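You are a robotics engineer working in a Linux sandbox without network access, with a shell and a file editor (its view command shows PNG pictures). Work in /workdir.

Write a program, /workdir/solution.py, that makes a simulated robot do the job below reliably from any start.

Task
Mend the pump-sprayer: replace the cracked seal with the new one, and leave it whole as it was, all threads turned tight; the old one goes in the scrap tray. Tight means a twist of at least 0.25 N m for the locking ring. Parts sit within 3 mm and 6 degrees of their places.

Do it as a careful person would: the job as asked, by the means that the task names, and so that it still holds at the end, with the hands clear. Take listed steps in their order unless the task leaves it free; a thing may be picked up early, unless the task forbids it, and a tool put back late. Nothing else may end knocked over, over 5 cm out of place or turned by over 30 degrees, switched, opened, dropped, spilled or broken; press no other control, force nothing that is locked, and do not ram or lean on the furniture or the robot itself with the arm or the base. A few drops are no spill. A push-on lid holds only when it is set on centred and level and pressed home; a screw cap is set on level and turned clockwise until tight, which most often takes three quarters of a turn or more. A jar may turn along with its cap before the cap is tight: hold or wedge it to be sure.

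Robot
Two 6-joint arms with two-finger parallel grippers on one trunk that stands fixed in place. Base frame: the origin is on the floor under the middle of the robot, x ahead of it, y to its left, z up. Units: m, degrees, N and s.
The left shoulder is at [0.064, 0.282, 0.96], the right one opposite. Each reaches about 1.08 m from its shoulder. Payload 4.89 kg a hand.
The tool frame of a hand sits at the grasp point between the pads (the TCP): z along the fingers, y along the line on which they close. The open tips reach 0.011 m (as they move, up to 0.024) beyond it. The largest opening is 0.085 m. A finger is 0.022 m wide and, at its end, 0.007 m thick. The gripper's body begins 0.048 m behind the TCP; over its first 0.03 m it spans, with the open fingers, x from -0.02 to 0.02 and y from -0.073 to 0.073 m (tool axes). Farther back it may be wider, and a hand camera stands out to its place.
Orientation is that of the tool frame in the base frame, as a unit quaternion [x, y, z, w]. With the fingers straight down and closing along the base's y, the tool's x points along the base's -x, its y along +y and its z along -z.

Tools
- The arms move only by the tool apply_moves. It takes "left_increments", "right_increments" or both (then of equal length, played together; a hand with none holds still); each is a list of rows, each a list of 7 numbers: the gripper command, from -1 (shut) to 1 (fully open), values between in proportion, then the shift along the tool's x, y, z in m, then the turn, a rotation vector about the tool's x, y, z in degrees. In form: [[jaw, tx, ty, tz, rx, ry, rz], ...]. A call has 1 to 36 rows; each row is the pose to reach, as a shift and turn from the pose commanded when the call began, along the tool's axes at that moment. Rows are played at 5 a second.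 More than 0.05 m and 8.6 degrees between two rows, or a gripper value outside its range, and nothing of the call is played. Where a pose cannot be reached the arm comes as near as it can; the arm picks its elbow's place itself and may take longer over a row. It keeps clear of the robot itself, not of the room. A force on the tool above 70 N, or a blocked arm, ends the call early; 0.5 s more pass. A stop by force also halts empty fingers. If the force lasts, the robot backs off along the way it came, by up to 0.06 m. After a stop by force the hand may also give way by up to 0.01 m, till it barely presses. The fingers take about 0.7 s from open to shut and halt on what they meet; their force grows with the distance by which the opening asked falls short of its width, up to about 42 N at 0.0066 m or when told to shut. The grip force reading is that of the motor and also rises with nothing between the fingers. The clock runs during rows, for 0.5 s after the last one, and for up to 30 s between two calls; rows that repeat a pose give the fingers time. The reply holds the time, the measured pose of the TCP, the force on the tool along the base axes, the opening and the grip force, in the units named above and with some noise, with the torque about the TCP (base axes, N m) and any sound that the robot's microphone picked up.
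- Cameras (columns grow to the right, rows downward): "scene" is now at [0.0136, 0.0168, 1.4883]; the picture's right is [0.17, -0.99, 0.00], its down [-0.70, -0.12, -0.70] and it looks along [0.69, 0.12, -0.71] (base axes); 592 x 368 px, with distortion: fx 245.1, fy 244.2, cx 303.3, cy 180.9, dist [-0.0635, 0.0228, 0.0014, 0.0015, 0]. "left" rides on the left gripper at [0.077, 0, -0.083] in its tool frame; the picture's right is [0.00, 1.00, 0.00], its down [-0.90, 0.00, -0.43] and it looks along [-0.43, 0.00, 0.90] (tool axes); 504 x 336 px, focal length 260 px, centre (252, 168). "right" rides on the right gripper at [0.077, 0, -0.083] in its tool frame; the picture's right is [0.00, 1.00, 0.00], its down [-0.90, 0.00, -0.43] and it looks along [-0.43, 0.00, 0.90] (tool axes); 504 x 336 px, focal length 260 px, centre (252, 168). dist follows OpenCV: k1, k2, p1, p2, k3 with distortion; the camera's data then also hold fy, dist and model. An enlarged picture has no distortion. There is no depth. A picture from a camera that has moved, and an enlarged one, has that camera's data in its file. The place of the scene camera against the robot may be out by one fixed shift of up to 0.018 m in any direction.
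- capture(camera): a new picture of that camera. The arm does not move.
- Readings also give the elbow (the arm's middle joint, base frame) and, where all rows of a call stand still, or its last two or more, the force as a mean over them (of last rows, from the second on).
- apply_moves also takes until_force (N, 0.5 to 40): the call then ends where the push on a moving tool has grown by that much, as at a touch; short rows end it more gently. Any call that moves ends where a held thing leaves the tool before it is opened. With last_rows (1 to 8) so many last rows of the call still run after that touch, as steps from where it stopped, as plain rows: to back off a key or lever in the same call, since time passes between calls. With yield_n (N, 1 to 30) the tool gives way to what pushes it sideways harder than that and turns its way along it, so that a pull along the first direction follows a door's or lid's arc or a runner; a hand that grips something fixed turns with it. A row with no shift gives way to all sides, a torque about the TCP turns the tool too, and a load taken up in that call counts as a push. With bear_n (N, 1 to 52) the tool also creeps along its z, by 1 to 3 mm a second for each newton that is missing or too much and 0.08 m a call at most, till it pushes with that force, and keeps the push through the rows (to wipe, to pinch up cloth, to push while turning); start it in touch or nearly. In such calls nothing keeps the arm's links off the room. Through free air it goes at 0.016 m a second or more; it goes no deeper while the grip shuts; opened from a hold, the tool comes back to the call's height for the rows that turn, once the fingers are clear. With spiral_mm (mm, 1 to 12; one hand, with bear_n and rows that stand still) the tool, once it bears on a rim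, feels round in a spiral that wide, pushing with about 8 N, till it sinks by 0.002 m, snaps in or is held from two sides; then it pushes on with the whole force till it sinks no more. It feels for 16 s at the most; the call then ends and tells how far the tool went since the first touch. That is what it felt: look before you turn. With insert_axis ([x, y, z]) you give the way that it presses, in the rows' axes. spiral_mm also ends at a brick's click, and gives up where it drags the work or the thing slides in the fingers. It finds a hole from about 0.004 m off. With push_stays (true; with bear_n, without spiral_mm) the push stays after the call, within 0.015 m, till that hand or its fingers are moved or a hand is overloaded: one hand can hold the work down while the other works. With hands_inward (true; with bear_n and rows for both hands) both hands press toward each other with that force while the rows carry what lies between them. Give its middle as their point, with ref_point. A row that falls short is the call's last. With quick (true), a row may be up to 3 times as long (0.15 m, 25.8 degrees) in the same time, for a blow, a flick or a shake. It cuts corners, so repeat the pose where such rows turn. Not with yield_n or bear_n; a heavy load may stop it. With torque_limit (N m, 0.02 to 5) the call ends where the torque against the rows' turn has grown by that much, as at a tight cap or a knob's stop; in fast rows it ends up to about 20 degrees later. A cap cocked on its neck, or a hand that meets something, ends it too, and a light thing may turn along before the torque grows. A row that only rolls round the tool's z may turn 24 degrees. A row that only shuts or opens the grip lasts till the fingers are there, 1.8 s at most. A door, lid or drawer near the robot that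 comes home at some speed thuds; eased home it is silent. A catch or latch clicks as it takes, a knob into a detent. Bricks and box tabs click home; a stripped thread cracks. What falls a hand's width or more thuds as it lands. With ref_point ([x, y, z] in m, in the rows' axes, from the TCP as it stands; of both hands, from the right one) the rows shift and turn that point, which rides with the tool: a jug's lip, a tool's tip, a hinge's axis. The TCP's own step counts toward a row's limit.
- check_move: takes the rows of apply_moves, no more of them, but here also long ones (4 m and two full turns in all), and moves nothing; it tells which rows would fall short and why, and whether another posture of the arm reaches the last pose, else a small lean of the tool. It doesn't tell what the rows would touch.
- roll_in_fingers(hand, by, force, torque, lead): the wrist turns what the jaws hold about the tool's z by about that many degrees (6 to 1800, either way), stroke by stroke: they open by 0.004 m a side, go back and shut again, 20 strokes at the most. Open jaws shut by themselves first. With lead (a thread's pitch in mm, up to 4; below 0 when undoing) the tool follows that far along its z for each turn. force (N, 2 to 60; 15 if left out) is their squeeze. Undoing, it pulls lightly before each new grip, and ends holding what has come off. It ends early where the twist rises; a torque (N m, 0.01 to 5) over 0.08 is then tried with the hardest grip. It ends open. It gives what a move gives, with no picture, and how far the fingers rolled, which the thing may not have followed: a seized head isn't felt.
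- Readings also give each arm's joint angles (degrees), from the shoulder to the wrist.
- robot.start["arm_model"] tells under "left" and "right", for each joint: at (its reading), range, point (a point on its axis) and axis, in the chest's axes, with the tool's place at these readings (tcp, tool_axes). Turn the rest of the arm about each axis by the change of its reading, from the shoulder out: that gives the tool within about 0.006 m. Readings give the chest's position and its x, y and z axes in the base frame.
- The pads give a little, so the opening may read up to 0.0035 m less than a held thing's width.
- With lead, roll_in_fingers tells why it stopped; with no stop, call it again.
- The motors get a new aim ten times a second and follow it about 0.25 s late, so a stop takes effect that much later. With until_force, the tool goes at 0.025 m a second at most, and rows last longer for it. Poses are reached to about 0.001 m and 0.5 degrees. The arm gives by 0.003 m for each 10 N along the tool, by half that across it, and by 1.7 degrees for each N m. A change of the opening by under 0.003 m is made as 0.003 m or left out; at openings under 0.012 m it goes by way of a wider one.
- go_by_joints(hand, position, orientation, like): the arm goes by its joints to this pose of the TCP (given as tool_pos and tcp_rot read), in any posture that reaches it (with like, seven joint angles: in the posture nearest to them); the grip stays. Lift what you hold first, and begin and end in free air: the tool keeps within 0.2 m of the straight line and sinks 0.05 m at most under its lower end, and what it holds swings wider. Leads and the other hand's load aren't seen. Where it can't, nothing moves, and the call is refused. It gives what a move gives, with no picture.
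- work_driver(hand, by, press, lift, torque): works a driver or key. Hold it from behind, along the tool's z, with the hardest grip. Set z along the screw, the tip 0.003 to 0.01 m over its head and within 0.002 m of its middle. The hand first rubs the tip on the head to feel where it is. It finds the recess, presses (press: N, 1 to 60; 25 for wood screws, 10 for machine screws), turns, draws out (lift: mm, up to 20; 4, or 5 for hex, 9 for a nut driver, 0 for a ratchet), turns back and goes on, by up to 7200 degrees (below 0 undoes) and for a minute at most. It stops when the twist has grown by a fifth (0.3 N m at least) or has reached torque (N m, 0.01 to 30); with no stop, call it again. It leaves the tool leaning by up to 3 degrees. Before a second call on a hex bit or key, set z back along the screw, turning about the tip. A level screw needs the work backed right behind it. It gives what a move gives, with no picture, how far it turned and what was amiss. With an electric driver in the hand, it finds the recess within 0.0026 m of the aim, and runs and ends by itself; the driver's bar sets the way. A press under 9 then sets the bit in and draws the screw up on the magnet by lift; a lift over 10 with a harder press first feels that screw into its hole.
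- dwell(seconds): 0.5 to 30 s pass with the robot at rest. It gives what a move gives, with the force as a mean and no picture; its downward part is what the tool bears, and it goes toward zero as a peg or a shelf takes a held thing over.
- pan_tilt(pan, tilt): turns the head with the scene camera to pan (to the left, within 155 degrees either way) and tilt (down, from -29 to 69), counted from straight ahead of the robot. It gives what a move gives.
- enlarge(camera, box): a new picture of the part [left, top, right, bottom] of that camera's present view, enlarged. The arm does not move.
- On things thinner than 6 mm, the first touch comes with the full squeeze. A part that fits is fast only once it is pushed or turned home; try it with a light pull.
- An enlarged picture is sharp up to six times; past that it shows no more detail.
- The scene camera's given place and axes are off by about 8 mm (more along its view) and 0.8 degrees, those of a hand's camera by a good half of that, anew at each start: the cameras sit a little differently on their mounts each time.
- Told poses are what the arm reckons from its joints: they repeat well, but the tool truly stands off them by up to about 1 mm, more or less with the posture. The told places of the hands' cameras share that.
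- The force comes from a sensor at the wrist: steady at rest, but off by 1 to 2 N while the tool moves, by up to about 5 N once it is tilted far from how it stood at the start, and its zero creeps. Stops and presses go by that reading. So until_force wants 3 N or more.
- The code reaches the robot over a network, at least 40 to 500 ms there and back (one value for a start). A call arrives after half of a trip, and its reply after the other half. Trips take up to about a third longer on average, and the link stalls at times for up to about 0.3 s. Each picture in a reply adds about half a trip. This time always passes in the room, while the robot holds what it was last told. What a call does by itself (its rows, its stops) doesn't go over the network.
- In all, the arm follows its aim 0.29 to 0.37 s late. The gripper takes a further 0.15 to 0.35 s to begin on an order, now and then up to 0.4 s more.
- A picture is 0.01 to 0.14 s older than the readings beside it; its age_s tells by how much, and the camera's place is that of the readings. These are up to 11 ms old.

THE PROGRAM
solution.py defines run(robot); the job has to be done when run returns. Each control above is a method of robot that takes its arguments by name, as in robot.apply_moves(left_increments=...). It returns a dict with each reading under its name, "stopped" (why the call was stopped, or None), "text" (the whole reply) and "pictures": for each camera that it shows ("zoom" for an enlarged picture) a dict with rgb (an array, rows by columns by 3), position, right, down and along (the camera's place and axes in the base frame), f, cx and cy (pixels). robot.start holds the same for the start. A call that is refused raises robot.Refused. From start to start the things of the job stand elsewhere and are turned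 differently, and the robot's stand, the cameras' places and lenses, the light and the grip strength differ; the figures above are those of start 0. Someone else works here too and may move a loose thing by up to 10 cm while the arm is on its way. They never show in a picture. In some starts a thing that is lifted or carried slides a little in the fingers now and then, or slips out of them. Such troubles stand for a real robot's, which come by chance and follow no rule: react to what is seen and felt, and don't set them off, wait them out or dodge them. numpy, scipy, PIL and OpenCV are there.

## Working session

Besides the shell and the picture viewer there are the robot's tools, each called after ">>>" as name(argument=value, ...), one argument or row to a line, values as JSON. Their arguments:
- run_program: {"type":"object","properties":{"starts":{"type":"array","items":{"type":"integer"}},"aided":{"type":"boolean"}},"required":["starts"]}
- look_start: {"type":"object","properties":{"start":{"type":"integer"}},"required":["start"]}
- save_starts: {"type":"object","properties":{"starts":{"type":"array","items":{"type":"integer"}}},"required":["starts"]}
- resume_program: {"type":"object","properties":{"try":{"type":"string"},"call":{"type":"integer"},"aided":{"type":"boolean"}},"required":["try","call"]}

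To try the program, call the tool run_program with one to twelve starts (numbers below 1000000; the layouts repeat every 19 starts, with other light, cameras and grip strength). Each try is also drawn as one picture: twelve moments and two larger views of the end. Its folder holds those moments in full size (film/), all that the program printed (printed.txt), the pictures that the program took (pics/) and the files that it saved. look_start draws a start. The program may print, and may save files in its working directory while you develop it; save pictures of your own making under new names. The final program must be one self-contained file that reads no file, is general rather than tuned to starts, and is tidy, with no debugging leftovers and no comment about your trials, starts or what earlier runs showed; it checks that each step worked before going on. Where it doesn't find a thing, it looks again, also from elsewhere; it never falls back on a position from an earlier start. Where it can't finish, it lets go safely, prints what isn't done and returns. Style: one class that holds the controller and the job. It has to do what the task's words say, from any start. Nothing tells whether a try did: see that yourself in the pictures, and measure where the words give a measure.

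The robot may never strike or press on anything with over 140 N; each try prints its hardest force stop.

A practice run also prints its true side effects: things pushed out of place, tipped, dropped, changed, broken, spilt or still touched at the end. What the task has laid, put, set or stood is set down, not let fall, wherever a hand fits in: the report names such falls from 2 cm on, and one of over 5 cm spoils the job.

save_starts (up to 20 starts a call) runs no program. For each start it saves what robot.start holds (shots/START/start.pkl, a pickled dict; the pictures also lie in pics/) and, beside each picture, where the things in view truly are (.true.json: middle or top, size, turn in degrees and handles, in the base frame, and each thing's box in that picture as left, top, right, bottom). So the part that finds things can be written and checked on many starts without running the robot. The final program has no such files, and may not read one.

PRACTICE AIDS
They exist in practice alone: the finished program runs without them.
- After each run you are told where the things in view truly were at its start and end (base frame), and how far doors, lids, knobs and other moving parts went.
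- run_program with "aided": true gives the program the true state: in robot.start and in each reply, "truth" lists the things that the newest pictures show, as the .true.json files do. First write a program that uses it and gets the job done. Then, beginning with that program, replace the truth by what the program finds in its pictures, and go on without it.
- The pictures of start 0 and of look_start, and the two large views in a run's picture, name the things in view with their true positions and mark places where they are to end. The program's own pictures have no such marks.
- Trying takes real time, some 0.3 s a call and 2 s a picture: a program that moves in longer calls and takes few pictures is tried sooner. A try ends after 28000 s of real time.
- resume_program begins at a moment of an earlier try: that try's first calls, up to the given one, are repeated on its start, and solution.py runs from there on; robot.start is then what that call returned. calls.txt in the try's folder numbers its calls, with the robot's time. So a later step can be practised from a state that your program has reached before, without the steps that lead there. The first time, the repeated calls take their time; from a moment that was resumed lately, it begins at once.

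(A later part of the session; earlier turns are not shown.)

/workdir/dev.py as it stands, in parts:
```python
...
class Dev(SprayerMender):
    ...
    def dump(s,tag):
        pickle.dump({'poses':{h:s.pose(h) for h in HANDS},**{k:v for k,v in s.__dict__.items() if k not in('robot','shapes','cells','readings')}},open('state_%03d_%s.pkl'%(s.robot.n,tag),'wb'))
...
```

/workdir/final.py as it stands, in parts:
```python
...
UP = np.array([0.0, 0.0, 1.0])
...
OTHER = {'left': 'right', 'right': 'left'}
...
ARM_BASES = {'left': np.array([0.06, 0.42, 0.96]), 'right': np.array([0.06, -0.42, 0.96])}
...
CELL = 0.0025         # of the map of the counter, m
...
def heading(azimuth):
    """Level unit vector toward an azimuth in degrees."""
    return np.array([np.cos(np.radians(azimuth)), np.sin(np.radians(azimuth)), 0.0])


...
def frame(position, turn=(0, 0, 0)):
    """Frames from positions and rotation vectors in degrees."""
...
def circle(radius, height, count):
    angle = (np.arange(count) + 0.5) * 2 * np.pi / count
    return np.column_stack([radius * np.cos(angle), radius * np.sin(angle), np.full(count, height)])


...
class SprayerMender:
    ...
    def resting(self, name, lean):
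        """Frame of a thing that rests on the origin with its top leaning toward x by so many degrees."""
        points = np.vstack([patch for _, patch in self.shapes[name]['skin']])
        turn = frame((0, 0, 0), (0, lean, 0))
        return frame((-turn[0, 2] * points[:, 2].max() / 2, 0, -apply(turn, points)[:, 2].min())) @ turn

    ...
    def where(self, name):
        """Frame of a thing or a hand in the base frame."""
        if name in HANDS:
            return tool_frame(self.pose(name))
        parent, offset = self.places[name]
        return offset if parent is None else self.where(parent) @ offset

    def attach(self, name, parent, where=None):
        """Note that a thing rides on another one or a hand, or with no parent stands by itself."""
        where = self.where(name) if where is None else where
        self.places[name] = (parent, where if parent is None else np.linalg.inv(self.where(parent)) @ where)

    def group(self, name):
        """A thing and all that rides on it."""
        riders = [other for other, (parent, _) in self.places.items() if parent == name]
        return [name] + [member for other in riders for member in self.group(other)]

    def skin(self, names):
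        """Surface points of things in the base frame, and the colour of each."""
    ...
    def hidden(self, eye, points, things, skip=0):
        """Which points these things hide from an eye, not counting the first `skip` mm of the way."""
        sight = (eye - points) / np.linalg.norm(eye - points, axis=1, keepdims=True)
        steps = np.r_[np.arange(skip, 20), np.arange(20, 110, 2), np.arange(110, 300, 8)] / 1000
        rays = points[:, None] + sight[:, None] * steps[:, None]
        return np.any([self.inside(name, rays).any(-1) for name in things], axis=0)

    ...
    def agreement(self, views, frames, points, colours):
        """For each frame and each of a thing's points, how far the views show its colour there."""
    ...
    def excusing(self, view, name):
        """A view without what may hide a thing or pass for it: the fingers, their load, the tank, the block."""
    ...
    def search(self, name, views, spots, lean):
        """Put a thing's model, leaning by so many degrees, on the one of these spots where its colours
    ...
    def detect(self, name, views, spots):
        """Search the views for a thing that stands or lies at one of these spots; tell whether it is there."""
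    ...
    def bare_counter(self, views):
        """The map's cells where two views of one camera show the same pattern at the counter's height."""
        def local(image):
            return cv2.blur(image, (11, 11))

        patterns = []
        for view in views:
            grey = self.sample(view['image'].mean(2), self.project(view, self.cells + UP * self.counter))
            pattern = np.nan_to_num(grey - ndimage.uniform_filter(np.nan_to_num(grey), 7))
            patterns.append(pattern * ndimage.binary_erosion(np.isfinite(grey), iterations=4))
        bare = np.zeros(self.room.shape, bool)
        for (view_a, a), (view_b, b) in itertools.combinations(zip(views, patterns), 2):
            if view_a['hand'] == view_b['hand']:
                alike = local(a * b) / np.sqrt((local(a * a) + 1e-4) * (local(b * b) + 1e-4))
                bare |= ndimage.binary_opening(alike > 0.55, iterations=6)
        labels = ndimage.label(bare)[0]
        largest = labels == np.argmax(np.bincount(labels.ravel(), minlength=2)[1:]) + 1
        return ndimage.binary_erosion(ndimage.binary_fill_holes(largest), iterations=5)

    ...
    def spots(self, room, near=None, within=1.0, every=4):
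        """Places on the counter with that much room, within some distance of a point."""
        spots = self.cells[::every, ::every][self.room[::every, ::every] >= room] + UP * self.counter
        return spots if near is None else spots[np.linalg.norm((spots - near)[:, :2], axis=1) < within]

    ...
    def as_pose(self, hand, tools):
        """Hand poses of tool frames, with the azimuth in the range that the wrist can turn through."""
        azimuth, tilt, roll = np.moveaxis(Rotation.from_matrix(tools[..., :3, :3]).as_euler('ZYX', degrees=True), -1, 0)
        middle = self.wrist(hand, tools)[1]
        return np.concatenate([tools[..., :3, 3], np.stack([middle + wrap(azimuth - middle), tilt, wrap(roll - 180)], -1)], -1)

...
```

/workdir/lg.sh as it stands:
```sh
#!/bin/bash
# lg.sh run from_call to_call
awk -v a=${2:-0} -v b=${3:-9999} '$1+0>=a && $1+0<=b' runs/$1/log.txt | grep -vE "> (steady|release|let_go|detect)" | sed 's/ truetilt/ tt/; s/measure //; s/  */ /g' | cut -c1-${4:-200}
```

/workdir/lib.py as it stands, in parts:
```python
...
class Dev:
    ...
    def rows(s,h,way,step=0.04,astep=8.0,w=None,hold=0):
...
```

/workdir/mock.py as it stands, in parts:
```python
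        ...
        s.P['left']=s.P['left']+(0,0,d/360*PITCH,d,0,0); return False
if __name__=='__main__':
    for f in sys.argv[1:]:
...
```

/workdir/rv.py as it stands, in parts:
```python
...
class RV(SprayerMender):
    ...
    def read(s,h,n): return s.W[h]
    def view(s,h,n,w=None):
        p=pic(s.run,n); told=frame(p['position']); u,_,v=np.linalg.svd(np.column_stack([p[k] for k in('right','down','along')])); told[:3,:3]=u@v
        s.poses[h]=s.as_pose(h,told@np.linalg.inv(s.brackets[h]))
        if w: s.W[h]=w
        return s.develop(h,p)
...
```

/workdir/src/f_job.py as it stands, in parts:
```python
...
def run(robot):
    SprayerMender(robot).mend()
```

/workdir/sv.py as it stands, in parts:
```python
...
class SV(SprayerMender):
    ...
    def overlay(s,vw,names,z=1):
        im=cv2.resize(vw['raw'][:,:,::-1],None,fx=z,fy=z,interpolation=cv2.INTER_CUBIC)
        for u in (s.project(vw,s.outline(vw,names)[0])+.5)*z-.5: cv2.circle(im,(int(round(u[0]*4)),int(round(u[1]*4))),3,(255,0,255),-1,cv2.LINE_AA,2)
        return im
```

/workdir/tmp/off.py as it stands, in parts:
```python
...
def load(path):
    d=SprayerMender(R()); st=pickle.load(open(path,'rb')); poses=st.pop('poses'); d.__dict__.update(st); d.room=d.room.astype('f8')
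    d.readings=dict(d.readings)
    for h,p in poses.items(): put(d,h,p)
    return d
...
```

View /workdir/tmp/a.png

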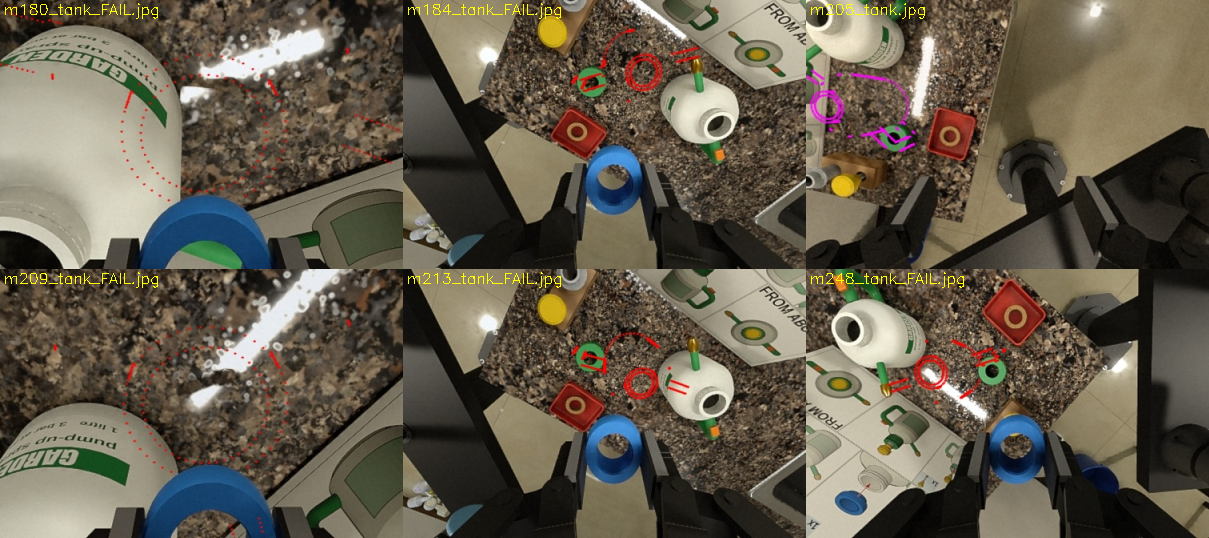

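```bash
cd /workdir && cat tmp/off.py; cat tmp/cases.py | cut -c1-220 | head -50; ls runs/082_start449/*.pkl; ls runs/082_start449/pics | sed -n 150,175p | tr '\n' ' '; grep -l "> find tank" runs/*/log.txt | tr '\n' ' '
```

```text
import sys,pickle,numpy as np,glob
sys.path.insert(0,'/workdir')
import importlib.util
spec=importlib.util.spec_from_file_location('final','/workdir/final.py'); F=importlib.util.module_from_spec(spec); spec.loader.exec_module(F)
globals().update({k:v for k,v in vars(F).items() if not k.startswith('__')})
np.set_printoptions(precision=1,suppress=True,linewidth=200)
class R:
    start=pickle.load(open('/workdir/shots/0/start.pkl','rb')); Refused=Exception
def load(path):
    d=SprayerMender(R()); st=pickle.load(open(path,'rb')); poses=st.pop('poses'); d.__dict__.update(st); d.room=d.room.astype('f8')
    d.readings=dict(d.readings)
    for h,p in poses.items(): put(d,h,p)
    return d
def put(d,h,p,w=None):
    T=tool_frame(p); d.readings[h+'_tool_pos']=T[:3,3]; d.readings[h+'_tcp_rot']=Rotation.from_matrix(T[:3,:3]).as_quat()
    d.readings[h+'_gripper_width']=d.openings[h] if w is None else w
"""Yield replayed measure cases from run logs."""
import sys,re; sys.path.insert(0,'/workdir')
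from rv import *
def nums(t): return np.array(re.findall(r'-?\d+\.?\d*',t),float)
def cases(run,want=None):
    kinds={int(l.split()[0]):l.split()[3] for l in open(f'{run}/calls.txt')}
    s=None; part=None; w={'left':.085,'right':.085}
    for l in open(f'{run}/log.txt'):
        t=l.split()
        if len(t)<3 or not t[0].isdigit(): continue
        n=int(t[0])
        if t[2]=='>' and t[3] in('transfer','make_room','put_back'): s=RV(run,n)
        if s is None: continue
        if t[2]=='grip': w[t[3]]=float(t[6])
        if t[2]=='>' and t[3]=='grasp': w[t[4]]=GRIPS[' '.join(t[5:])][2]
        if t[2]=='>' and t[3]=='steady' and not s.steadying: w['right']=.06
        if t[2]=='>' and t[3]=='release':
            site=t[-1]; name=' '.join(t[5:-1])
            if name!='tank':
                s.attach(name,None if site=='None' else site,s.seat(name,site) if site!='None' else s.where(name))
        m=re.search(r'measure (.*?) on (.*?): (ok|FAIL) e([\d.]+) c([-\d.]+) at \[(.*?)\]',l)
        if not m: continue
        name,par,ok,e,c,at=m.groups(); at=nums(at)/1000
        if kinds.get(n) not in('capture','enlarge'): continue
        p=pic(run,n); hand=min(HANDS,key=lambda h:abs(p['f']/s.lenses[h]['f']-round(p['f']/s.lenses[h]['f']))) if 0 else None
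        hand=s.lasthand if 0 else None
        yield s,n,name,par,ok,float(e),float(c),at,l,w
def views(run):
    hand='left'
    lines=open(f'{run}/log.txt').read().split('\n'); hands={}
    for l in lines:
        t=l.split()
        if len(t)>3 and t[0].isdigit():
            if t[2] in('travel','guarded','grip') : hands[int(t[0])]=t[3]
    for s,n,name,par,ok,e,c,at,l,w in cases(run):
        hand=hands[max(k for k in hands if k<n)]
        v=s.view(hand,n,w[hand])
        T=s.where(name).copy()
        if par in HANDS: T=frame(at)
        T[:3,3]=at
        if name=='tank':
            from truths import truth
            m=re.search(r'yawerr',l)
            if hasattr(s,'yaw'): pass
        s.attach(name,None if par=='None' else par,T)
        yield s,n,name,par,ok,e,c,v,l
runs/082_start449/state_033_make_room.pkl
runs/082_start449/state_047_make_room.pkl
runs/082_start449/state_047_transfer.pkl
runs/082_start449/state_071_transfer.pkl
runs/082_start449/state_115_transfer.pkl
runs/082_start449/state_141_transfer.pkl
runs/082_start449/state_167_transfer.pkl
254_left.png 257_left.json 257_left.png 259_left.json 259_left.png 262_right.json 262_right.png 264_right.json 264_right.png 267_right.json 267_right.png 269_right.json 269_right.png 271_right.json 271_right.png 273_right.json 273_right.png 277_left.json 277_left.png 279_left.json 279_left.png 281_left.json 281_left.png 283_left.json 283_left.png 285_left.json runs/018_start0/log.txt runs/019_start0/log.txt runs/031_start204/log.txt runs/031_start206/log.txt runs/034_start209/log.txt runs/034_start222/log.txt runs/037_start236/log.txt runs/048_start239/log.txt runs/050_start380/log.txt runs/061_start417/log.txt runs/061_start422/log.txt runs/061_start428/log.txt runs/071_start422/log.txt runs/072_start400/log.txt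 runs/073_start401/log.txt runs/073_start408/log.txt runs/079_start400/log.txt runs/080_start411/log.txt runs/081_start434/log.txt runs/081_start437/log.txt runs/081_start445/log.txt runs/082_start449/log.txt runs/082_start458/log.txt 
```

```bash
cd /workdir && cat rv.py | cut -c1-240; cat runs/082_start449/pics/182_left.json | tr -d ' \n' | cut -c1-500; echo; for r in 081_start434 081_start437 081_start445 082_start458; do echo == $r; grep -B1 -A12 "> find tank" runs/$r/log.txt | grep -E "measure tank|find" | sed 's/measure //; s/  */ /g' | cut -c1-120; done
```

```text
"""Replay helper: rebuild a controller from a state pickle and views from a run's pictures."""
import json, glob, pickle, numpy as np, cv2
from final import *
np.set_printoptions(precision=1, suppress=True, linewidth=220)
def pic(run,n):
    calls=[int(l.split()[0]) for l in open(f'{run}/calls.txt') if 'capture' in l or 'enlarge' in l]
    fs=sorted((g for g in glob.glob(f'{run}/pics/*.png') if '/000_' not in g),key=lambda g:int(g.split('/')[-1].split('_')[0]))
    f=fs[calls.index(n)]; j=json.load(open(f[:-3]+'json'))
    p={k:np.array(v) if isinstance(v,list) else v for k,v in j.items()}; p['rgb']=cv2.imread(f)[:,:,::-1].copy(); return p
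class RV(SprayerMender):
    def __init__(s,run,n):
        f=[g for g in sorted(glob.glob(f'{run}/state_*.pkl'),key=lambda g:int(g.split('state_')[1].split('_')[0])) if int(g.split('state_')[1].split('_')[0])<=n][-1]
        s.shapes={k:s.turned_shape(k) for k in SECTIONS}; s.shapes.update({k:s.box_shape(k) for k in BOXES})
        x,y=np.meshgrid(np.arange(0.1,1.2,CELL),np.arange(-0.7,0.7,CELL),indexing='ij'); s.cells=np.dstack([x,y,0*x])
        s.__dict__.update(pickle.load(open(f,'rb'))); s.room=s.room.astype(float); s.run=run; s.W=dict(s.openings)
    def pose(s,h): return s.poses[h].copy()
    def read(s,h,n): return s.W[h]
    def view(s,h,n,w=None):
        p=pic(s.run,n); told=frame(p['position']); u,_,v=np.linalg.svd(np.column_stack([p[k] for k in('right','down','along')])); told[:3,:3]=u@v
        s.poses[h]=s.as_pose(h,told@np.linalg.inv(s.brackets[h]))
        if w: s.W[h]=w
        return s.develop(h,p)
    def overlay(s,vw,names,z=1):
        im=cv2.resize(vw['raw'][:,:,::-1],None,fx=z,fy=z,interpolation=cv2.INTER_CUBIC)
        for u in (s.project(vw,s.outline(vw,names)[0])+.5)*z-.5: cv2.circle(im,(int(round(u[0]*4)),int(round(u[1]*4))),4,(255,0,255),-1,cv2.LINE_AA,2)
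        return im

== 081_start434
 166 424.4 tank on None: FAIL e0.20 c-1.00 at [399.1 -54.9 909.4] lean 0.0 moved [0. 0. 0.] p-1.00 
 166 424.4 > find tank
 170 433.0 tank on None: ok e0.69 c0.88 at [368.2 0.3 909.4] lean 0.0 moved [ 1.3 1.9 -0. ] p0.70 
 174 452.3 tank on None: ok e0.61 c0.87 at [367.9 -0.9 909.2] lean 0.0 moved [-0.3 -1.2 -0.2] p0.77 
== 081_start437
 180 485.4 tank on None: FAIL e0.33 c-1.00 at [666. 65.9 909.9] lean 0.0 moved [0. 0. 0.] p-1.00 
 180 485.4 > find tank
 184 494.5 tank on None: ok e0.71 c0.90 at [650.7 122.6 909.6] lean 0.0 moved [-4. 3.3 -0.2] p0.64 
 188 508.7 tank on None: ok e0.81 c0.89 at [651.8 122.2 909.5] lean 0.0 moved [ 1.1 -0.5 -0.2] p0.75 
== 081_start445
 306 825.2 tank on None: FAIL e0.43 c-1.00 at [611.4 82.4 910.1] lean 0.0 moved [0. 0. 0.] p-1.00 
 306 825.2 > find tank
 310 834.5 tank on None: ok e0.69 c0.82 at [611.2 81.6 909.6] lean 0.0 moved [-3.7 2.4 0.1] p0.64 
 314 850.8 tank on None: ok e0.52 c0.84 at [610.8 81.5 909.6] lean 0.0 moved [-0.4 -0.1 -0.1] p0.67 
== 082_start458
 179 465.1 tank on None: FAIL e0.39 c-1.00 at [670.6 49.5 909.5] lean 0.0 moved [0. 0. 0.] p-1.00 
 179 465.1 > find tank
 183 473.7 tank on None: FAIL e0.55 c0.76 at [639.6 91.1 909.6] lean 0.0 moved [0. 0. 0.] p0.34 
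 189 498.2 tank on None: ok e0.73 c0.84 at [666.9 -15.2 911. ] lean 0.0 moved [-2.5 -1.7 1.4] p0.61 cat: runs/082_start449/pics/182_left.json: No such file or directory
```

```bash
cd /workdir && cat runs/0[5-8]*/log.txt | grep "measure tank" | grep ": ok" | grep -oE " p[0-9.]+" | tr -d ' p' | sort -n | awk '{a[NR]=$1} END{print NR; for(i=1;i<=24;i++) printf "%s ",a[i]; print ""; print a[int(NR*.01)],a[int(NR*.05)],a[int(NR*.5)]}'; grep -E "measure tank.*: ok.* p0\.([34]|5[0-2])" runs/0[5-8]*/log.txt | sed 's/measure //; s/  */ /g; s/runs.//; s/.log.txt//' | cut -c1-140 | head -20
```

```text
3211
0.47 0.53 0.53 0.53 0.53 0.53 0.53 0.53 0.53 0.53 0.53 0.53 0.54 0.54 0.54 0.54 0.54 0.54 0.54 0.54 0.54 0.55 0.55 0.55 
0.58 0.64 0.75
082_start449: 205 590.0 tank on None: ok e0.51 c0.87 at [660.2 130.6 909.5] lean 0.0 moved [ 1. 1.6 -0.2] p0.47 
```

```bash
cd /workdir && cat > tmp/tours.py <<'E'
"""Collect tours from run logs: (run, first call, [(call, hand)], held part, true tank frame)."""
import sys,re,glob,pickle; sys.path.insert(0,'/workdir')
from rv import *
def nums(t): return np.array(re.findall(r'-?\d+\.?\d*',t),float)
def tours(run):
    kinds={int(l.split()[0]):l.split()[3] for l in open(f'{run}/calls.txt')}
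    L=open(f'{run}/log.txt').read().split('\n'); out=[]; cur=None; held=None; w=.085; placed={}
    for i,l in enumerate(L):
        t=l.split()
        if len(t)<3 or not t[0].isdigit(): continue
        n=int(t[0])
        m=re.search(r'measure (.*?) on left: ok.*rel \[(.*?)\] w ([\d.]+)',l)
        if m: held=(m[1],nums(m[2])/1000); w=float(m[3])/1000
        if t[2]=='>' and t[3] in('release','transfer'): held=None
        m=re.match(r'.*travel (left|right) \[(.*?)\]',l)
        if m:
            g=nums(m[2])
            if 1215<g[2]<1280 and n>40:
                c=min(k for k in kinds if k>n and kinds[k] in('capture','enlarge'))
                if cur is None or cur['hand']!=m[1]: cur=dict(run=run,n=n,hand=m[1],calls=[],held=held,w=w,i=i); out.append(cur)
                cur['calls'].append(c)
            else: cur=None
    for o in out:
        nxt=[re.search(r'at \[(.*?)\]',l)[1] for l in L[o['i']:] if 'measure tank on None: ok' in l][:2]
        o['true']=nums(nxt[-1])/1000 if nxt else None
        if run.endswith('082_start449'): o['true']=np.array([.768,.0574,.91])
    return [o for o in out if o['true'] is not None]
def build(o):
    s=RV(o['run'],o['n']); s.steadying=False
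    if o['held']:
        s.places[o['held'][0]]=('left',frame(o['held'][1],(180,0,0)))
    s.W={'left':o['w'] if o['held'] else .085,'right':.085}
    s.poses[OTHER[o['hand']]]=np.array([0.36,ARM_BASES[OTHER[o['hand']]][1],1.3,180,0,0])
    V=[s.view(o['hand'],c) for c in o['calls']]
    s.poses[o['hand']]=s.as_pose(o['hand'],V[-1]['tool'])
    return s,V
if __name__=='__main__':
    A=[]
    for r in sorted(glob.glob('/workdir/runs/0[5-9]*')):
        if glob.glob(r+'/state_03*.pkl'):
            try: A+=tours(r)
            except Exception as e: print(r,repr(e))
    pickle.dump(A,open('/workdir/tmp/tours.pkl','wb'))
    for o in A:
        s=RV(o['run'],o['n']); print(o['run'][-12:],o['n'],o['hand'][0],len(o['calls']),o['held'] and o['held'][0],len(s.group('tank'))-1,end=' | ')
E
python3 tmp/tours.py
```

```text
050_start380 156 l 6 old seal 1 | 050_start380 193 l 6 None 0 | 050_start380 209 l 2 None 0 | 050_start380 223 l 6 None 0 | 050_start380 274 l 2 new seal 0 | 050_start384 48 l 6 None 4 | 050_start384 180 l 6 None 1 | 050_start384 196 l 2 None 0 | 050_start384 204 l 6 None 0 | 050_start384 217 r 6 None 0 | 050_start384 230 l 6 None 0 | 050_start384 243 l 2 None 0 | 050_start384 251 l 6 None 0 | 050_start384 264 r 6 None 0 | 050_start384 277 l 6 None 0 | 050_start384 290 l 2 None 0 | 050_start384 298 l 2 None 0 | 050_start384 306 l 3 None 0 | 050_start384 316 l 6 None 0 | 050_start384 329 r 5 None 0 | 050_start384 340 l 6 None 0 | 050_start384 353 l 6 None 0 | 050_start384 366 r 2 None 0 | 050_start384 371 l 6 None 0 | 050_start384 384 l 6 None 0 | 050_start384 397 r 2 None 0 | 050_start388 137 l 6 None 2 | 055_start401 213 l 6 None 1 | 055_start401 259 l 6 None 2 | 055_start403 48 l 6 None 4 | 055_start409 174 l 2 None 0 | 055_start412 48 l 6 None 4 | 055_start412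 229 l 2 None 2 | 061_start413 149 l 7 None 1 | 061_start417 170 l 2 None 0 | 061_start417 186 l 6 new seal 0 | 061_start417 223 l 6 None 0 | 061_start417 269 l 6 None 1 | 061_start417 315 l 2 new seal 1 | 061_start417 326 l 6 new seal 1 | 061_start417 393 l 6 new seal 1 | 061_start422 48 l 2 None 4 | 061_start422 56 l 2 None 4 | 061_start422 64 l 2 None 4 | 061_start422 72 l 2 None 4 | 061_start422 80 l 2 None 4 | 061_start422 88 l 2 None 4 | 061_start422 93 l 2 None 4 | 061_start422 101 l 2 None 4 | 061_start422 109 l 2 None 4 | 061_start422 117 l 2 None 4 | 061_start422 125 l 2 None 4 | 061_start422 133 l 2 None 4 | 061_start422 138 l 2 None 4 | 061_start422 146 l 2 None 4 | 061_start422 154 l 2 None 4 | 061_start422 162 l 2 None 4 | 061_start422 170 l 2 None 4 | 061_start422 178 l 2 None 4 | 061_start422 183 l 2 None 4 | 061_start428 169 l 2 None 0 | 061_start428 303 l 2 plunger 3 | 072_start400 135 l 6 barrel 2 | 072_start400 151 l 6 barrel 1 | 072_start400 164 l 2 barrel 1 | 072_start400 169 l 2 barrel 1 | 072_start400 174 l 2 barrel 1 | 072_start400 179 l 2 barrel 1 | 072_start400 184 l 6 barrel 1 | 072_start400 197 l 2 barrel 1 | 072_start400 202 l 2 barrel 1 | 072_start400 207 l 2 barrel 1 | 072_start400 212 l 2 barrel 1 | 072_start400 217 l 6 barrel 1 | 072_start400 230 l 2 barrel 1 | 072_start400 235 l 2 barrel 1 | 072_start400 240 l 2 barrel 1 | 072_start400 245 l 2 barrel 1 | 072_start400 250 l 6 barrel 1 | 072_start400 263 l 2 barrel 1 | 072_start400 268 l 2 barrel 1 | 072_start400 273 l 2 barrel 1 | 072_start400 278 l 2 barrel 1 | 072_start401 157 l 6 old seal 1 | 072_start401 170 l 6 old seal 1 | 072_start401 183 r 6 old seal 1 | 072_start401 196 l 6 old seal 1 | 072_start401 209 l 6 old seal 1 | 072_start401 222 r 3 old seal 1 | 072_start401 229 l 6 old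 seal 0 | 072_start401 242 l 6 old seal 0 | 072_start401 255 r 6 old seal 0 | 072_start401 268 l 6 old seal 0 | 072_start401 281 l 6 old seal 0 | 072_start401 294 r 6 old seal 0 | 072_start401 307 l 6 old seal 0 | 072_start401 320 l 6 old seal 0 | 072_start401 333 r 6 old seal 0 | 072_start403 48 l 6 None 4 | 072_start403 171 l 6 old seal 1 | 072_start403 243 l 6 barrel 1 | 072_start403 277 l 6 None 1 | 072_start407 205 l 6 barrel 1 | 072_start407 218 l 6 barrel 1 | 072_start407 295 l 6 None 1 | 072_start407 308 l 6 None 1 | 072_start407 321 l 6 None 1 | 072_start408 65 l 6 plunger 4 | 072_start408 78 l 6 plunger 4 | 072_start408 94 r 6 plunger 4 | 072_start408 107 l 6 plunger 4 | 072_start408 120 l 6 plunger 4 | 072_start408 133 r 6 plunger 4 | 072_start408 146 l 6 plunger 4 | 072_start408 159 l 6 plunger 4 | 072_start408 172 r 6 plunger 4 | 072_start408 185 l 6 plunger 4 | 072_start408 198 l 6 plunger 4 | 072_start408 211 r 6 plunger 4 | 072_start408 224 l 6 plunger 4 | 072_start408 237 l 6 plunger 4 | 072_start408 250 r 6 plunger 4 | 072_start409 65 l 6 plunger 4 | 072_start409 78 l 6 plunger 4 | 072_start409 94 r 6 plunger 4 | 072_start409 107 l 6 plunger 4 | 072_start409 120 l 6 plunger 4 | 072_start409 133 r 6 plunger 4 | 072_start409 146 l 6 plunger 4 | 072_start409 159 l 6 plunger 4 | 072_start409 172 r 6 plunger 4 | 072_start409 185 l 6 plunger 4 | 072_start409 198 l 6 plunger 4 | 072_start409 211 r 6 plunger 4 | 072_start409 224 l 6 plunger 4 | 072_start409 237 l 6 plunger 4 | 072_start409 250 r 6 plunger 4 | 073_start400 140 l 6 barrel 2 | 073_start400 156 l 6 barrel 1 | 073_start400 184 l 6 None 1 | 073_start400 197 l 6 None 1 | 073_start400 210 l 6 None 1 | 073_start401 184 l 6 new seal 0 | 073_start401 277 l 6 ring 2 | 073_start401 290 l 3 ring 2 | 073_start401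 319 l 2 None 2 | 073_start401 324 l 6 None 2 | 073_start401 459 l 6 plunger 3 | 073_start401 472 l 6 plunger 3 | 073_start401 485 l 2 plunger 3 | 073_start401 490 l 2 plunger 3 | 073_start401 495 l 2 plunger 3 | 073_start401 500 l 2 plunger 3 | 073_start401 505 l 6 plunger 3 | 073_start401 518 l 2 plunger 3 | 073_start401 523 l 2 plunger 3 | 073_start401 528 l 2 plunger 3 | 073_start401 533 l 2 plunger 3 | 073_start401 538 l 6 plunger 3 | 073_start401 551 l 2 plunger 3 | 073_start401 556 l 2 plunger 3 | 073_start401 561 l 2 plunger 3 | 073_start401 566 l 2 plunger 3 | 073_start401 571 l 6 plunger 3 | 073_start401 584 l 2 plunger 3 | 073_start401 589 l 2 plunger 3 | 073_start401 594 l 2 plunger 3 | 073_start401 599 l 3 plunger 3 | 073_start403 48 l 6 None 4 | 073_start403 82 l 6 plunger 4 | 073_start403 98 l 6 plunger 3 | 073_start403 111 l 6 plunger 3 | 073_start403 124 l 6 plunger 3 | 073_start403 137 l 6 plunger 3 | 073_start407 113 l 6 ring 3 | 073_start407 309 l 6 ring 2 | 073_start408 68 l 6 plunger 4 | 073_start408 84 l 6 plunger 3 | 073_start408 97 l 2 plunger 3 | 073_start408 102 l 2 plunger 3 | 073_start408 107 l 2 plunger 3 | 073_start408 112 l 2 plunger 3 | 073_start408 117 l 6 plunger 3 | 073_start408 130 l 2 plunger 3 | 073_start408 135 l 2 plunger 3 | 073_start408 140 l 2 plunger 3 | 073_start408 145 l 2 plunger 3 | 073_start408 150 l 6 plunger 3 | 073_start408 163 l 2 plunger 3 | 073_start408 168 l 2 plunger 3 | 073_start408 173 l 2 plunger 3 | 073_start408 178 l 2 plunger 3 | 073_start408 183 l 6 plunger 3 | 073_start408 196 l 2 plunger 3 | 073_start408 201 l 2 plunger 3 | 073_start408 206 l 2 plunger 3 | 073_start408 211 l 2 plunger 3 | 073_start409 230 l 6 ring 2 | 073_start409 382 l 6 plunger 3 | 073_start409 425 l 2 plunger 3 | 080_start399 114 l 6 ring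 3 | 080_start399 193 l 6 barrel 2 | 080_start411 68 l 6 plunger 4 | 080_start411 97 l 2 plunger 3 | 080_start411 131 l 6 plunger 3 | 080_start411 235 l 6 ring 3 | 080_start411 248 l 6 ring 3 | 080_start411 264 r 2 ring 3 | 080_start411 489 l 2 None 4 | 080_start412 48 l 6 None 4 | 080_start412 82 l 6 plunger 4 | 080_start412 98 l 6 plunger 3 | 080_start412 349 l 6 ring 2 | 080_start412 362 l 2 ring 2 | 080_start413 94 l 6 ring 3 | 080_start413 232 l 6 ring 2 | 080_start413 258 l 6 ring 2 | 080_start413 297 l 6 ring 2 | 080_start413 337 l 6 ring 2 | 080_start414 137 l 6 barrel 2 | 080_start414 199 l 6 None 1 | 080_start414 274 l 6 barrel 1 | 081_start431 47 l 6 None 4 | 081_start432 157 l 2 None 0 | 081_start434 166 l 2 new seal 0 | 081_start437 180 l 2 new seal 0 | 081_start441 48 l 6 None 4 | 081_start445 306 l 2 plunger 3 | 082_start448 119 l 6 ring 3 | 082_start448 249 l 6 None 1 | 082_start448 301 l 2 None 2 | 082_start449 180 l 6 new seal 0 | 082_start449 193 r 6 new seal 0 | 082_start449 209 l 6 new seal 0 | 082_start449 222 r 6 new seal 0 | 082_start449 235 l 6 new seal 0 | 082_start449 248 l 6 new seal 0 | 082_start449 261 r 6 new seal 0 | 082_start449 274 l 6 new seal 0 | 082_start449 287 l 6 new seal 0 | 082_start449 300 r 6 new seal 0 | 082_start449 313 l 6 new seal 0 | 082_start449 326 l 6 new seal 0 | 082_start449 339 r 6 new seal 0 | 082_start449 352 l 6 new seal 0 | 082_start449 365 l 6 new seal 0 | 082_start449 378 r 6 new seal 0 | 082_start449 391 l 6 new seal 0 | 082_start449 404 l 6 new seal 0 | 082_start449 417 r 6 new seal 0 | 082_start450 48 l 6 None 4 | 082_start456 246 l 6 ring 2 | 082_start458 179 l 5 new seal 0 | 082_start458 214 l 6 None 1 | 082_start460 48 l 6 None 4 | 
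```

```bash
cd /workdir && cat > tmp/bench.py <<'E'
import sys; sys.path.insert(0,'/workdir/tmp')
from tours import *
import time
from multiprocessing import Pool
cv2.setNumThreads(1)
A=pickle.load(open('/workdir/tmp/tours.pkl','rb')); pick={}
for o in A:
    if '/072_' in o['run'] or '061_start422' in o['run']: continue
    s=RV(o['run'],o['n']); k=len(s.group('tank'))-1
    if o['held'] and s.places[o['held'][0]][0]=='tank': k-=1
    if '/073_' in o['run'] and k>1: continue
    key=(o['run'],o['hand'],min(k,2) if k<3 else 3)
    if key not in pick or len(o['calls'])>len(pick[key]['calls']): pick[key]=dict(o,k=k)
P=[o for o in pick.values() if o['k']<3]+[o for o in pick.values() if o['k']>=3][::3]
def one(o):
    s,V=build(o); res=[]; rng=np.random.default_rng(o['n']); t=time.process_time()
    for k,excl in ((2,0),(len(V),0),(2,1),(len(V),1)):
        if k==2 and res and len(V)==2 and len(res)%2: res.append(res[-1]); continue
        prior=o['true']+heading(rng.uniform(0,360))*.08
        s.places['tank']=(None,frame(prior,UP*rng.uniform(0,360)))
        sp=s.spots(CELL,prior,.16+.05*(k-2))
        if excl: sp=sp[np.linalg.norm((sp-o['true'])[:,:2],axis=1)>.08]
        ok=s.detect('tank',V[:k],sp); e=np.linalg.norm((s.where('tank')[:3,3]-o['true'])[:2])
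        res.append('-' if not ok else 'Y' if e<.008 else 'X')
    return '%s:%d%s k%d %s'%(o['run'][-12:].replace('_start','_'),o['n'],o['hand'][0],o['k'],''.join(res)),res,time.process_time()-t
if __name__=='__main__':
    with Pool(2) as p: R=p.map(one,P,1)
    print(' | '.join(r[0] for r in R if r[1][:2]!=['Y','Y'] or 'X' in r[1]))
    print(len(R),'two views',sum(r[1][0]=='Y' for r in R),'all views',sum(r[1][1]=='Y' for r in R),'false',sum(r[1].count('X') for r in R),'cpu',np.mean([r[2] for r in R]))
E
time OMP_NUM_THREADS=1 OPENBLAS_NUM_THREADS=1 python3 tmp/bench.py
```

```text
050_380:156l k0 ---- | 050_384:180l k1 ---- | 050_384:204l k0 ---- | 050_384:217r k0 X--- | 055_412:229l k2 ---- | 061_413:149l k1 ---- | 061_417:186l k0 YYX- | 080_411:235l k2 -Y-- | 080_412:349l k2 -Y-- | 080_413:94l k2 -Y-- | 082_448:249l k1 ---- | 082_449:180l k0 ---- | 082_449:193r k0 -X-X | 082_458:179l k0 Y---
36 two views 24 all views 26 false 4 cpu 18.75331670536112
real	5m49.982s
user	10m58.194s
sys	0m27.340s
```

```bash
cd /workdir && cat > tmp/t1.py <<'E'
import sys; sys.path.insert(0,'/workdir/tmp')
from tours import *
A=pickle.load(open('/workdir/tmp/tours.pkl','rb')); rows=[]
for run,n in (('082_start449',180),('050_start384',204),('082_start448',249)):
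    o=[o for o in A if o['run'].endswith(run) and o['n']==n][0]; s,V=build(o); v=V[0]
    rows.append(np.hstack([v['raw'][:,:,::-1]]+[np.dstack([v['masks'][c]*255]*3).astype('u1') for c in('white','plain white')]))
cv2.imwrite('tmp/a.png',cv2.resize(np.vstack(rows),None,fx=.75,fy=.75,interpolation=cv2.INTER_AREA))
E
python3 tmp/t1.py
```

```text
(no output)
```

View /workdir/tmp/a.png

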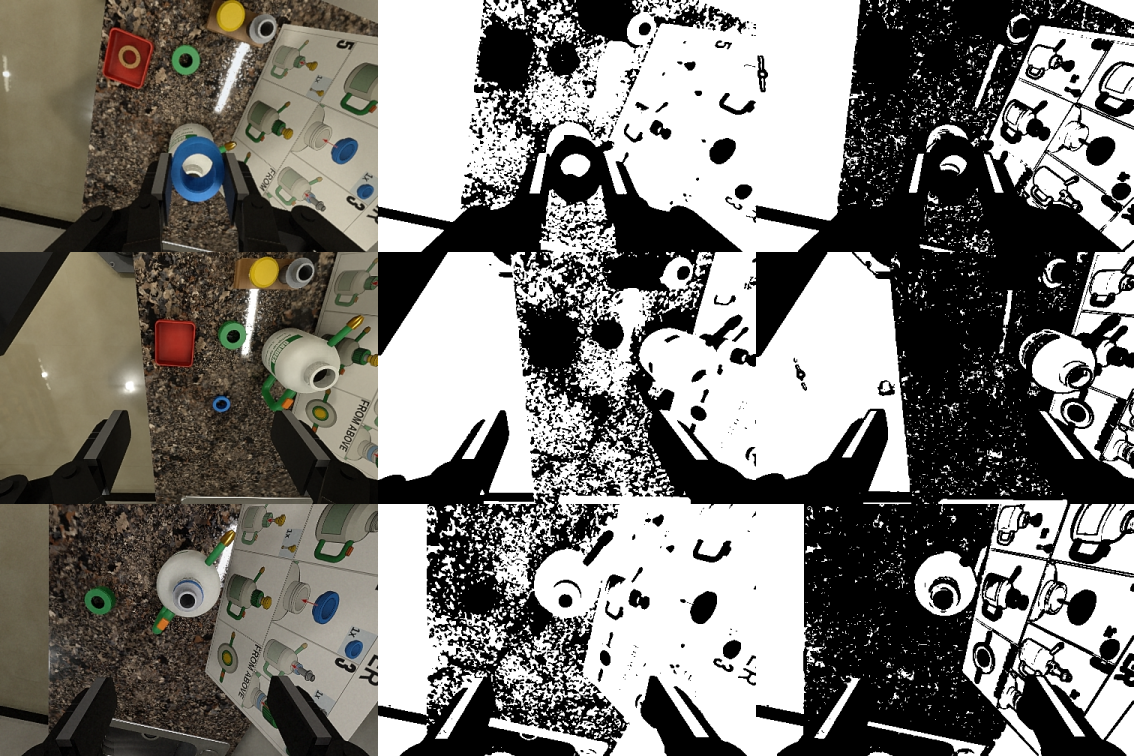

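```bash
cd /workdir && cat > tmp/bench2.py <<'E'
import sys; sys.path.insert(0,'/workdir/tmp')
from bench import *
def search(self,name,views,spots,plain,step,hv,dark,expo=-.7):
    random = np.random.default_rng(0)
    views = [self.excusing(view, name) for view in views]
    rest = self.resting(name, 0)
    self.attach(name, None, rest)
    points, colours = self.skin(self.group(name))
    eyes = np.array([(0, 0.3, 0.6), (0, -0.3, 0.6)])
    outer = ~np.all([self.hidden(eye, points, self.group(name), skip=3) for eye in eyes], 0)
    weight = np.array([np.sum(outer & (colours == colour)) + 10.0 for colour in colours]) ** expo * outer
    chosen = random.choice(len(points), 100, p=weight / weight.sum())
    points, colours = points[chosen], colours[chosen]
    halo = circle(np.hypot(*points[:, :2].T).max() + 0.03, 0, 12)
    points, colours = np.vstack([points, halo]), np.r_[colours, [self.shapes[name]['skin'][0][0]] * 12]
    if plain: colours=np.where(colours=='white','plain white',colours)
    votes = np.r_[np.full(100, 1 / 100), np.full(12, -hv / 12)]
    def frames(trials):
        return frame(np.column_stack([trials[:, :2], np.full(len(trials), self.counter)]), trials[:, 2:] * UP)
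    def best(trials, count):
        return trials[np.argsort(-self.agreement(views, frames(trials), points, colours) @ votes)[:count]]
    def turned(places, yaws):
        return np.array([(*place[:2], yaw) for place in places for yaw in yaws])
    trials = best(turned(spots, range(0, 360, step)), 30)
    trials = best(turned(trials, range(0, 360, 6)), 20)
    for st in (0.004, 0.002, 0.001):
        nearby = trials + random.normal(size=(60, len(trials), 3)) * st * (1, 1, 1000)
        nearby[::3] += (0, 0, 180)
        trials = best(np.vstack([trials, *nearby]), 20)
    return frames(trials[:1])[0, :3, 3]
VAR=[(0,360,.5,0),(0,20,.5,0),(1,360,.5,0),(1,20,.5,0),(1,20,0,0),(0,20,0,0),(1,30,0,0)]
def two(o):
    s,V=build(o); rng=np.random.default_rng(o['n']); out=[]
    prior=o['true']+heading(rng.uniform(0,360))*.08
    for var in VAR:
        out.append([np.linalg.norm((search(s,'tank',V[:k],s.spots(CELL,prior,w),*var)-o['true'])[:2])*1000 for k,w in((2,.16),(len(V),.25))])
    return out
if __name__=='__main__':
    with Pool(2) as p: R=np.array(p.map(two,P,1))
    for i,var in enumerate(VAR): print(var,(R[:,i]<12).sum(0),'of',len(R),'median',np.median(R[:,i],0),[(P[j]['run'][-3:],P[j]['n'],R[j,i].astype(int).tolist()) for j in np.nonzero((R[:,i]>=12).any(1))[0]][:7])
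E
time OMP_NUM_THREADS=1 OPENBLAS_NUM_THREADS=1 python3 tmp/bench2.py
```

```text
(0, 360, 0.5, 0) [21 24] of 36 median [6.4 3.7] [('380', 156, [146, 146]), ('384', 180, [81, 87]), ('384', 204, [93, 72]), ('384', 217, [94, 88]), ('412', 229, [109, 109]), ('413', 149, [25, 28]), ('411', 235, [68, 2])]
(0, 20, 0.5, 0) [24 29] of 36 median [3.3 2.7] [('380', 156, [145, 13]), ('384', 180, [81, 87]), ('384', 204, [93, 1]), ('384', 217, [93, 83]), ('412', 229, [85, 151]), ('411', 235, [62, 2]), ('411', 264, [66, 66])]
(1, 360, 0.5, 0) [30 31] of 36 median [3.9 3.5] [('384', 180, [18, 5]), ('384', 204, [44, 36]), ('384', 217, [84, 83]), ('412', 229, [95, 96]), ('411', 235, [3, 32]), ('411', 264, [25, 25]), ('413', 94, [27, 3])]
(1, 20, 0.5, 0) [29 33] of 36 median [3.9 3.4] [('384', 204, [45, 3]), ('384', 217, [59, 14]), ('412', 229, [54, 54]), ('411', 235, [44, 32]), ('412', 349, [31, 7]), ('413', 94, [28, 3]), ('448', 119, [12, 9])]
(1, 20, 0, 0) [29 34] of 36 median [3.5 3.4] [('384', 217, [156, 1]), ('412', 229, [44, 96]), ('411', 235, [118, 3]), ('411', 264, [66, 66]), ('412', 349, [32, 6]), ('413', 94, [28, 3]), ('456', 246, [152, 3])]
(0, 20, 0, 0) [31 34] of 36 median [3.3 2.6] [('384', 217, [131, 1]), ('412', 229, [80, 80]), ('411', 235, [102, 2]), ('411', 264, [78, 78]), ('413', 94, [26, 1])]
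(1, 30, 0, 0) [28 32] of 36 median [3.6 3.4] [('384', 204, [43, 3]), ('384', 217, [156, 3]), ('412', 229, [78, 140]), ('413', 149, [18, 6]), ('411', 235, [118, 233]), ('411', 264, [66, 66]), ('412', 349, [32, 6])]
real	3m2.416s
user	5m50.933s
sys	0m3.362s
```

```bash
cd /workdir && cat > tmp/t1.py <<'E'
import sys; sys.path.insert(0,'/workdir/tmp')
from bench import *
rows=[]
for run,n in (('412',229),('411',235),('411',264),('384',217),('413',94)):
    o=[o for o in P if o['run'].endswith(run) and o['n']==n][0]; s,V=build(o)
    print(run,n,s.group('tank'),o['held'],o['true'])
    T=s.where('tank').copy(); T[:3,3]=o['true']; s.attach('tank',None,T)
    rows.append(np.vstack([s.overlay(v,s.group('tank')) for v in V[:2]]))
cv2.imwrite('tmp/a.png',cv2.resize(np.hstack(rows),None,fx=.55,fy=.55,interpolation=cv2.INTER_AREA))
E
python3 tmp/t1.py
```

```text
412 229 ['tank', 'barrel', 'new seal'] None [ 0.6 -0.1  0.9]
411 235 ['tank', 'old seal', 'barrel'] ('ring', array([-0.,  0.,  0.])) [0.7 0.1 0.9]
411 264 ['tank', 'old seal', 'barrel'] ('ring', array([-0.,  0.,  0.])) [0.7 0.1 0.9]
384 217 ['tank'] None [0.7 0.1 0.9]
413 94 ['tank', 'old seal', 'barrel'] ('ring', array([-0., -0.,  0.])) [ 0.6 -0.   0.9]
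```

View /workdir/tmp/a.png

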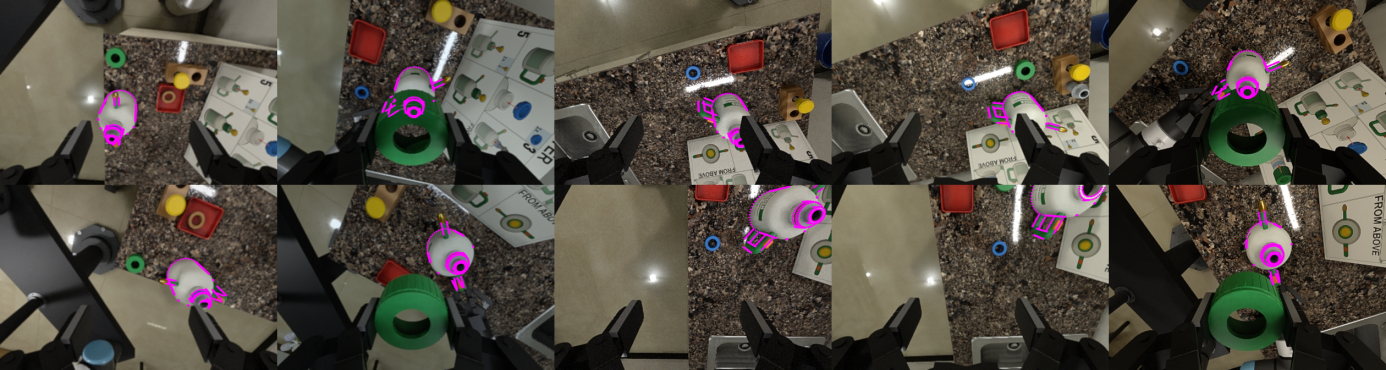

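```bash
cd /workdir && cat > tmp/t1.py <<'E'
import sys; sys.path.insert(0,'/workdir/tmp')
from bench import *
o=[o for o in P if o['run'].endswith('412') and o['n']==229][0]; s,V=build(o); print(o['run'],o['true']*1000)
sp=s.spots(CELL,o['true'],.16); print(np.linalg.norm((sp-o['true'])[:,:2],axis=1).min(), s.where('tank')[:3,3]*1000)
im=np.dstack([(s.room>0)*120]*3).astype('u1')
for n in s.places:
    for p in s.skin([n])[0][::5]: im[int((p[0]-.1)/CELL),int((p[1]+.7)/CELL)]=(0,255,255)
cv2.imwrite('tmp/a.png',im[::-1,::-1])
E
python3 tmp/t1.py; ./lg.sh 055_start412 222 236 130 | head -14
```

```text
/workdir/runs/055_start412 [564.5 -84.6 911. ]
0.00643506021726878 [564.  -84.1 909.9]
 223 573.3 guarded left stop short [ 0.5 -0.5 7.8] z 1099.6 F [ 0.7 -0.4 1. ]
 224 575.4 grip left 0.046 -> 0.046 N 0.1 F [ 0.9 -0.1 0.5]
 226 577.1 tank on None: ok e0.64 c0.95 at [564. -84.1 909.9] lean 0.0 moved [ 0.6 -0.5 0.3] p0.82 
 226 577.1 barrel on tank: ok e0.90 c0.99 at [563.7 -84.7 984.3] lean 0.4 moved [-0.5 -0.2 -0.7] rel [ 0.2 -0.6 74.5] 
 226 577.1 > transfer ring tank
 226 577.1 > take ring
 226 577.1 > grasp left ring
 226 577.1 travel left [474.4 79.6 978.9 74.8 0. 0. ]
 228 589.1 guarded left free short [ 0.1 -0.4 0.5] z 979.4 F [ 0.7 -0.3 0.8]
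 229 589.1 ring on None: FAIL e0.09 c-1.00 at [474.3 79.3 909.9] lean 0.9 moved [0. 0. 0.] 
 229 589.1 > find ring
 229 589.1 travel left [ 474.3 79.3 1269.9 140.6 0. 0. ]
 231 592.4 travel left [ 474.3 79.3 1269.9 65.6 0. 0. ]
 233 595.7 tank on None: ok e0.66 c0.89 at [563.9 -83.6 910.4] lean 0.0 moved [-0. 0.5 0.5] p0.70 
```

```bash
cd /workdir && cat > tmp/t1.py <<'E'
import sys; sys.path.insert(0,'/workdir/tmp')
from bench2 import *
o=[o for o in P if o['run'].endswith('412') and o['n']==229][0]; s,V=build(o); T0=s.where('tank').copy()
s.attach('tank',None,np.eye(4)); points,colours=s.skin(s.group('tank'))
eyes = np.array([(0, 0.3, 0.6), (0, -0.3, 0.6)])
outer = ~np.all([s.hidden(eye, points, s.group('tank'), skip=3) for eye in eyes], 0)
W=[s.excusing(v,'tank') for v in V]
a=s.agreement(W,T0[None],points[outer],colours[outer])[0]
for c in set(colours[outer]): print(c,(colours[outer]==c).sum(),'%.2f'%a[colours[outer]==c].mean(),'w %.2f'%((colours[outer]==c).sum()*((colours[outer]==c).sum()+10.)**-.7))
rows=[np.hstack([v['raw'][:,:,::-1]]+[np.dstack([np.nan_to_num(v['masks'][c].astype('f4'),nan=.5)*255]*3).astype('u1') for c in('plain white','green')]) for v in W]
cv2.imwrite('tmp/a.png',cv2.resize(np.vstack(rows),None,fx=.7,fy=.7,interpolation=cv2.INTER_AREA))
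E
python3 tmp/t1.py
```

```text
blue 79 0.06 w 3.41
green 190 0.18 w 4.66
orange 24 0.41 w 2.03
white 1838 0.62 w 9.50
yellow 24 0.15 w 2.03
grey 158 0.46 w 4.37
```

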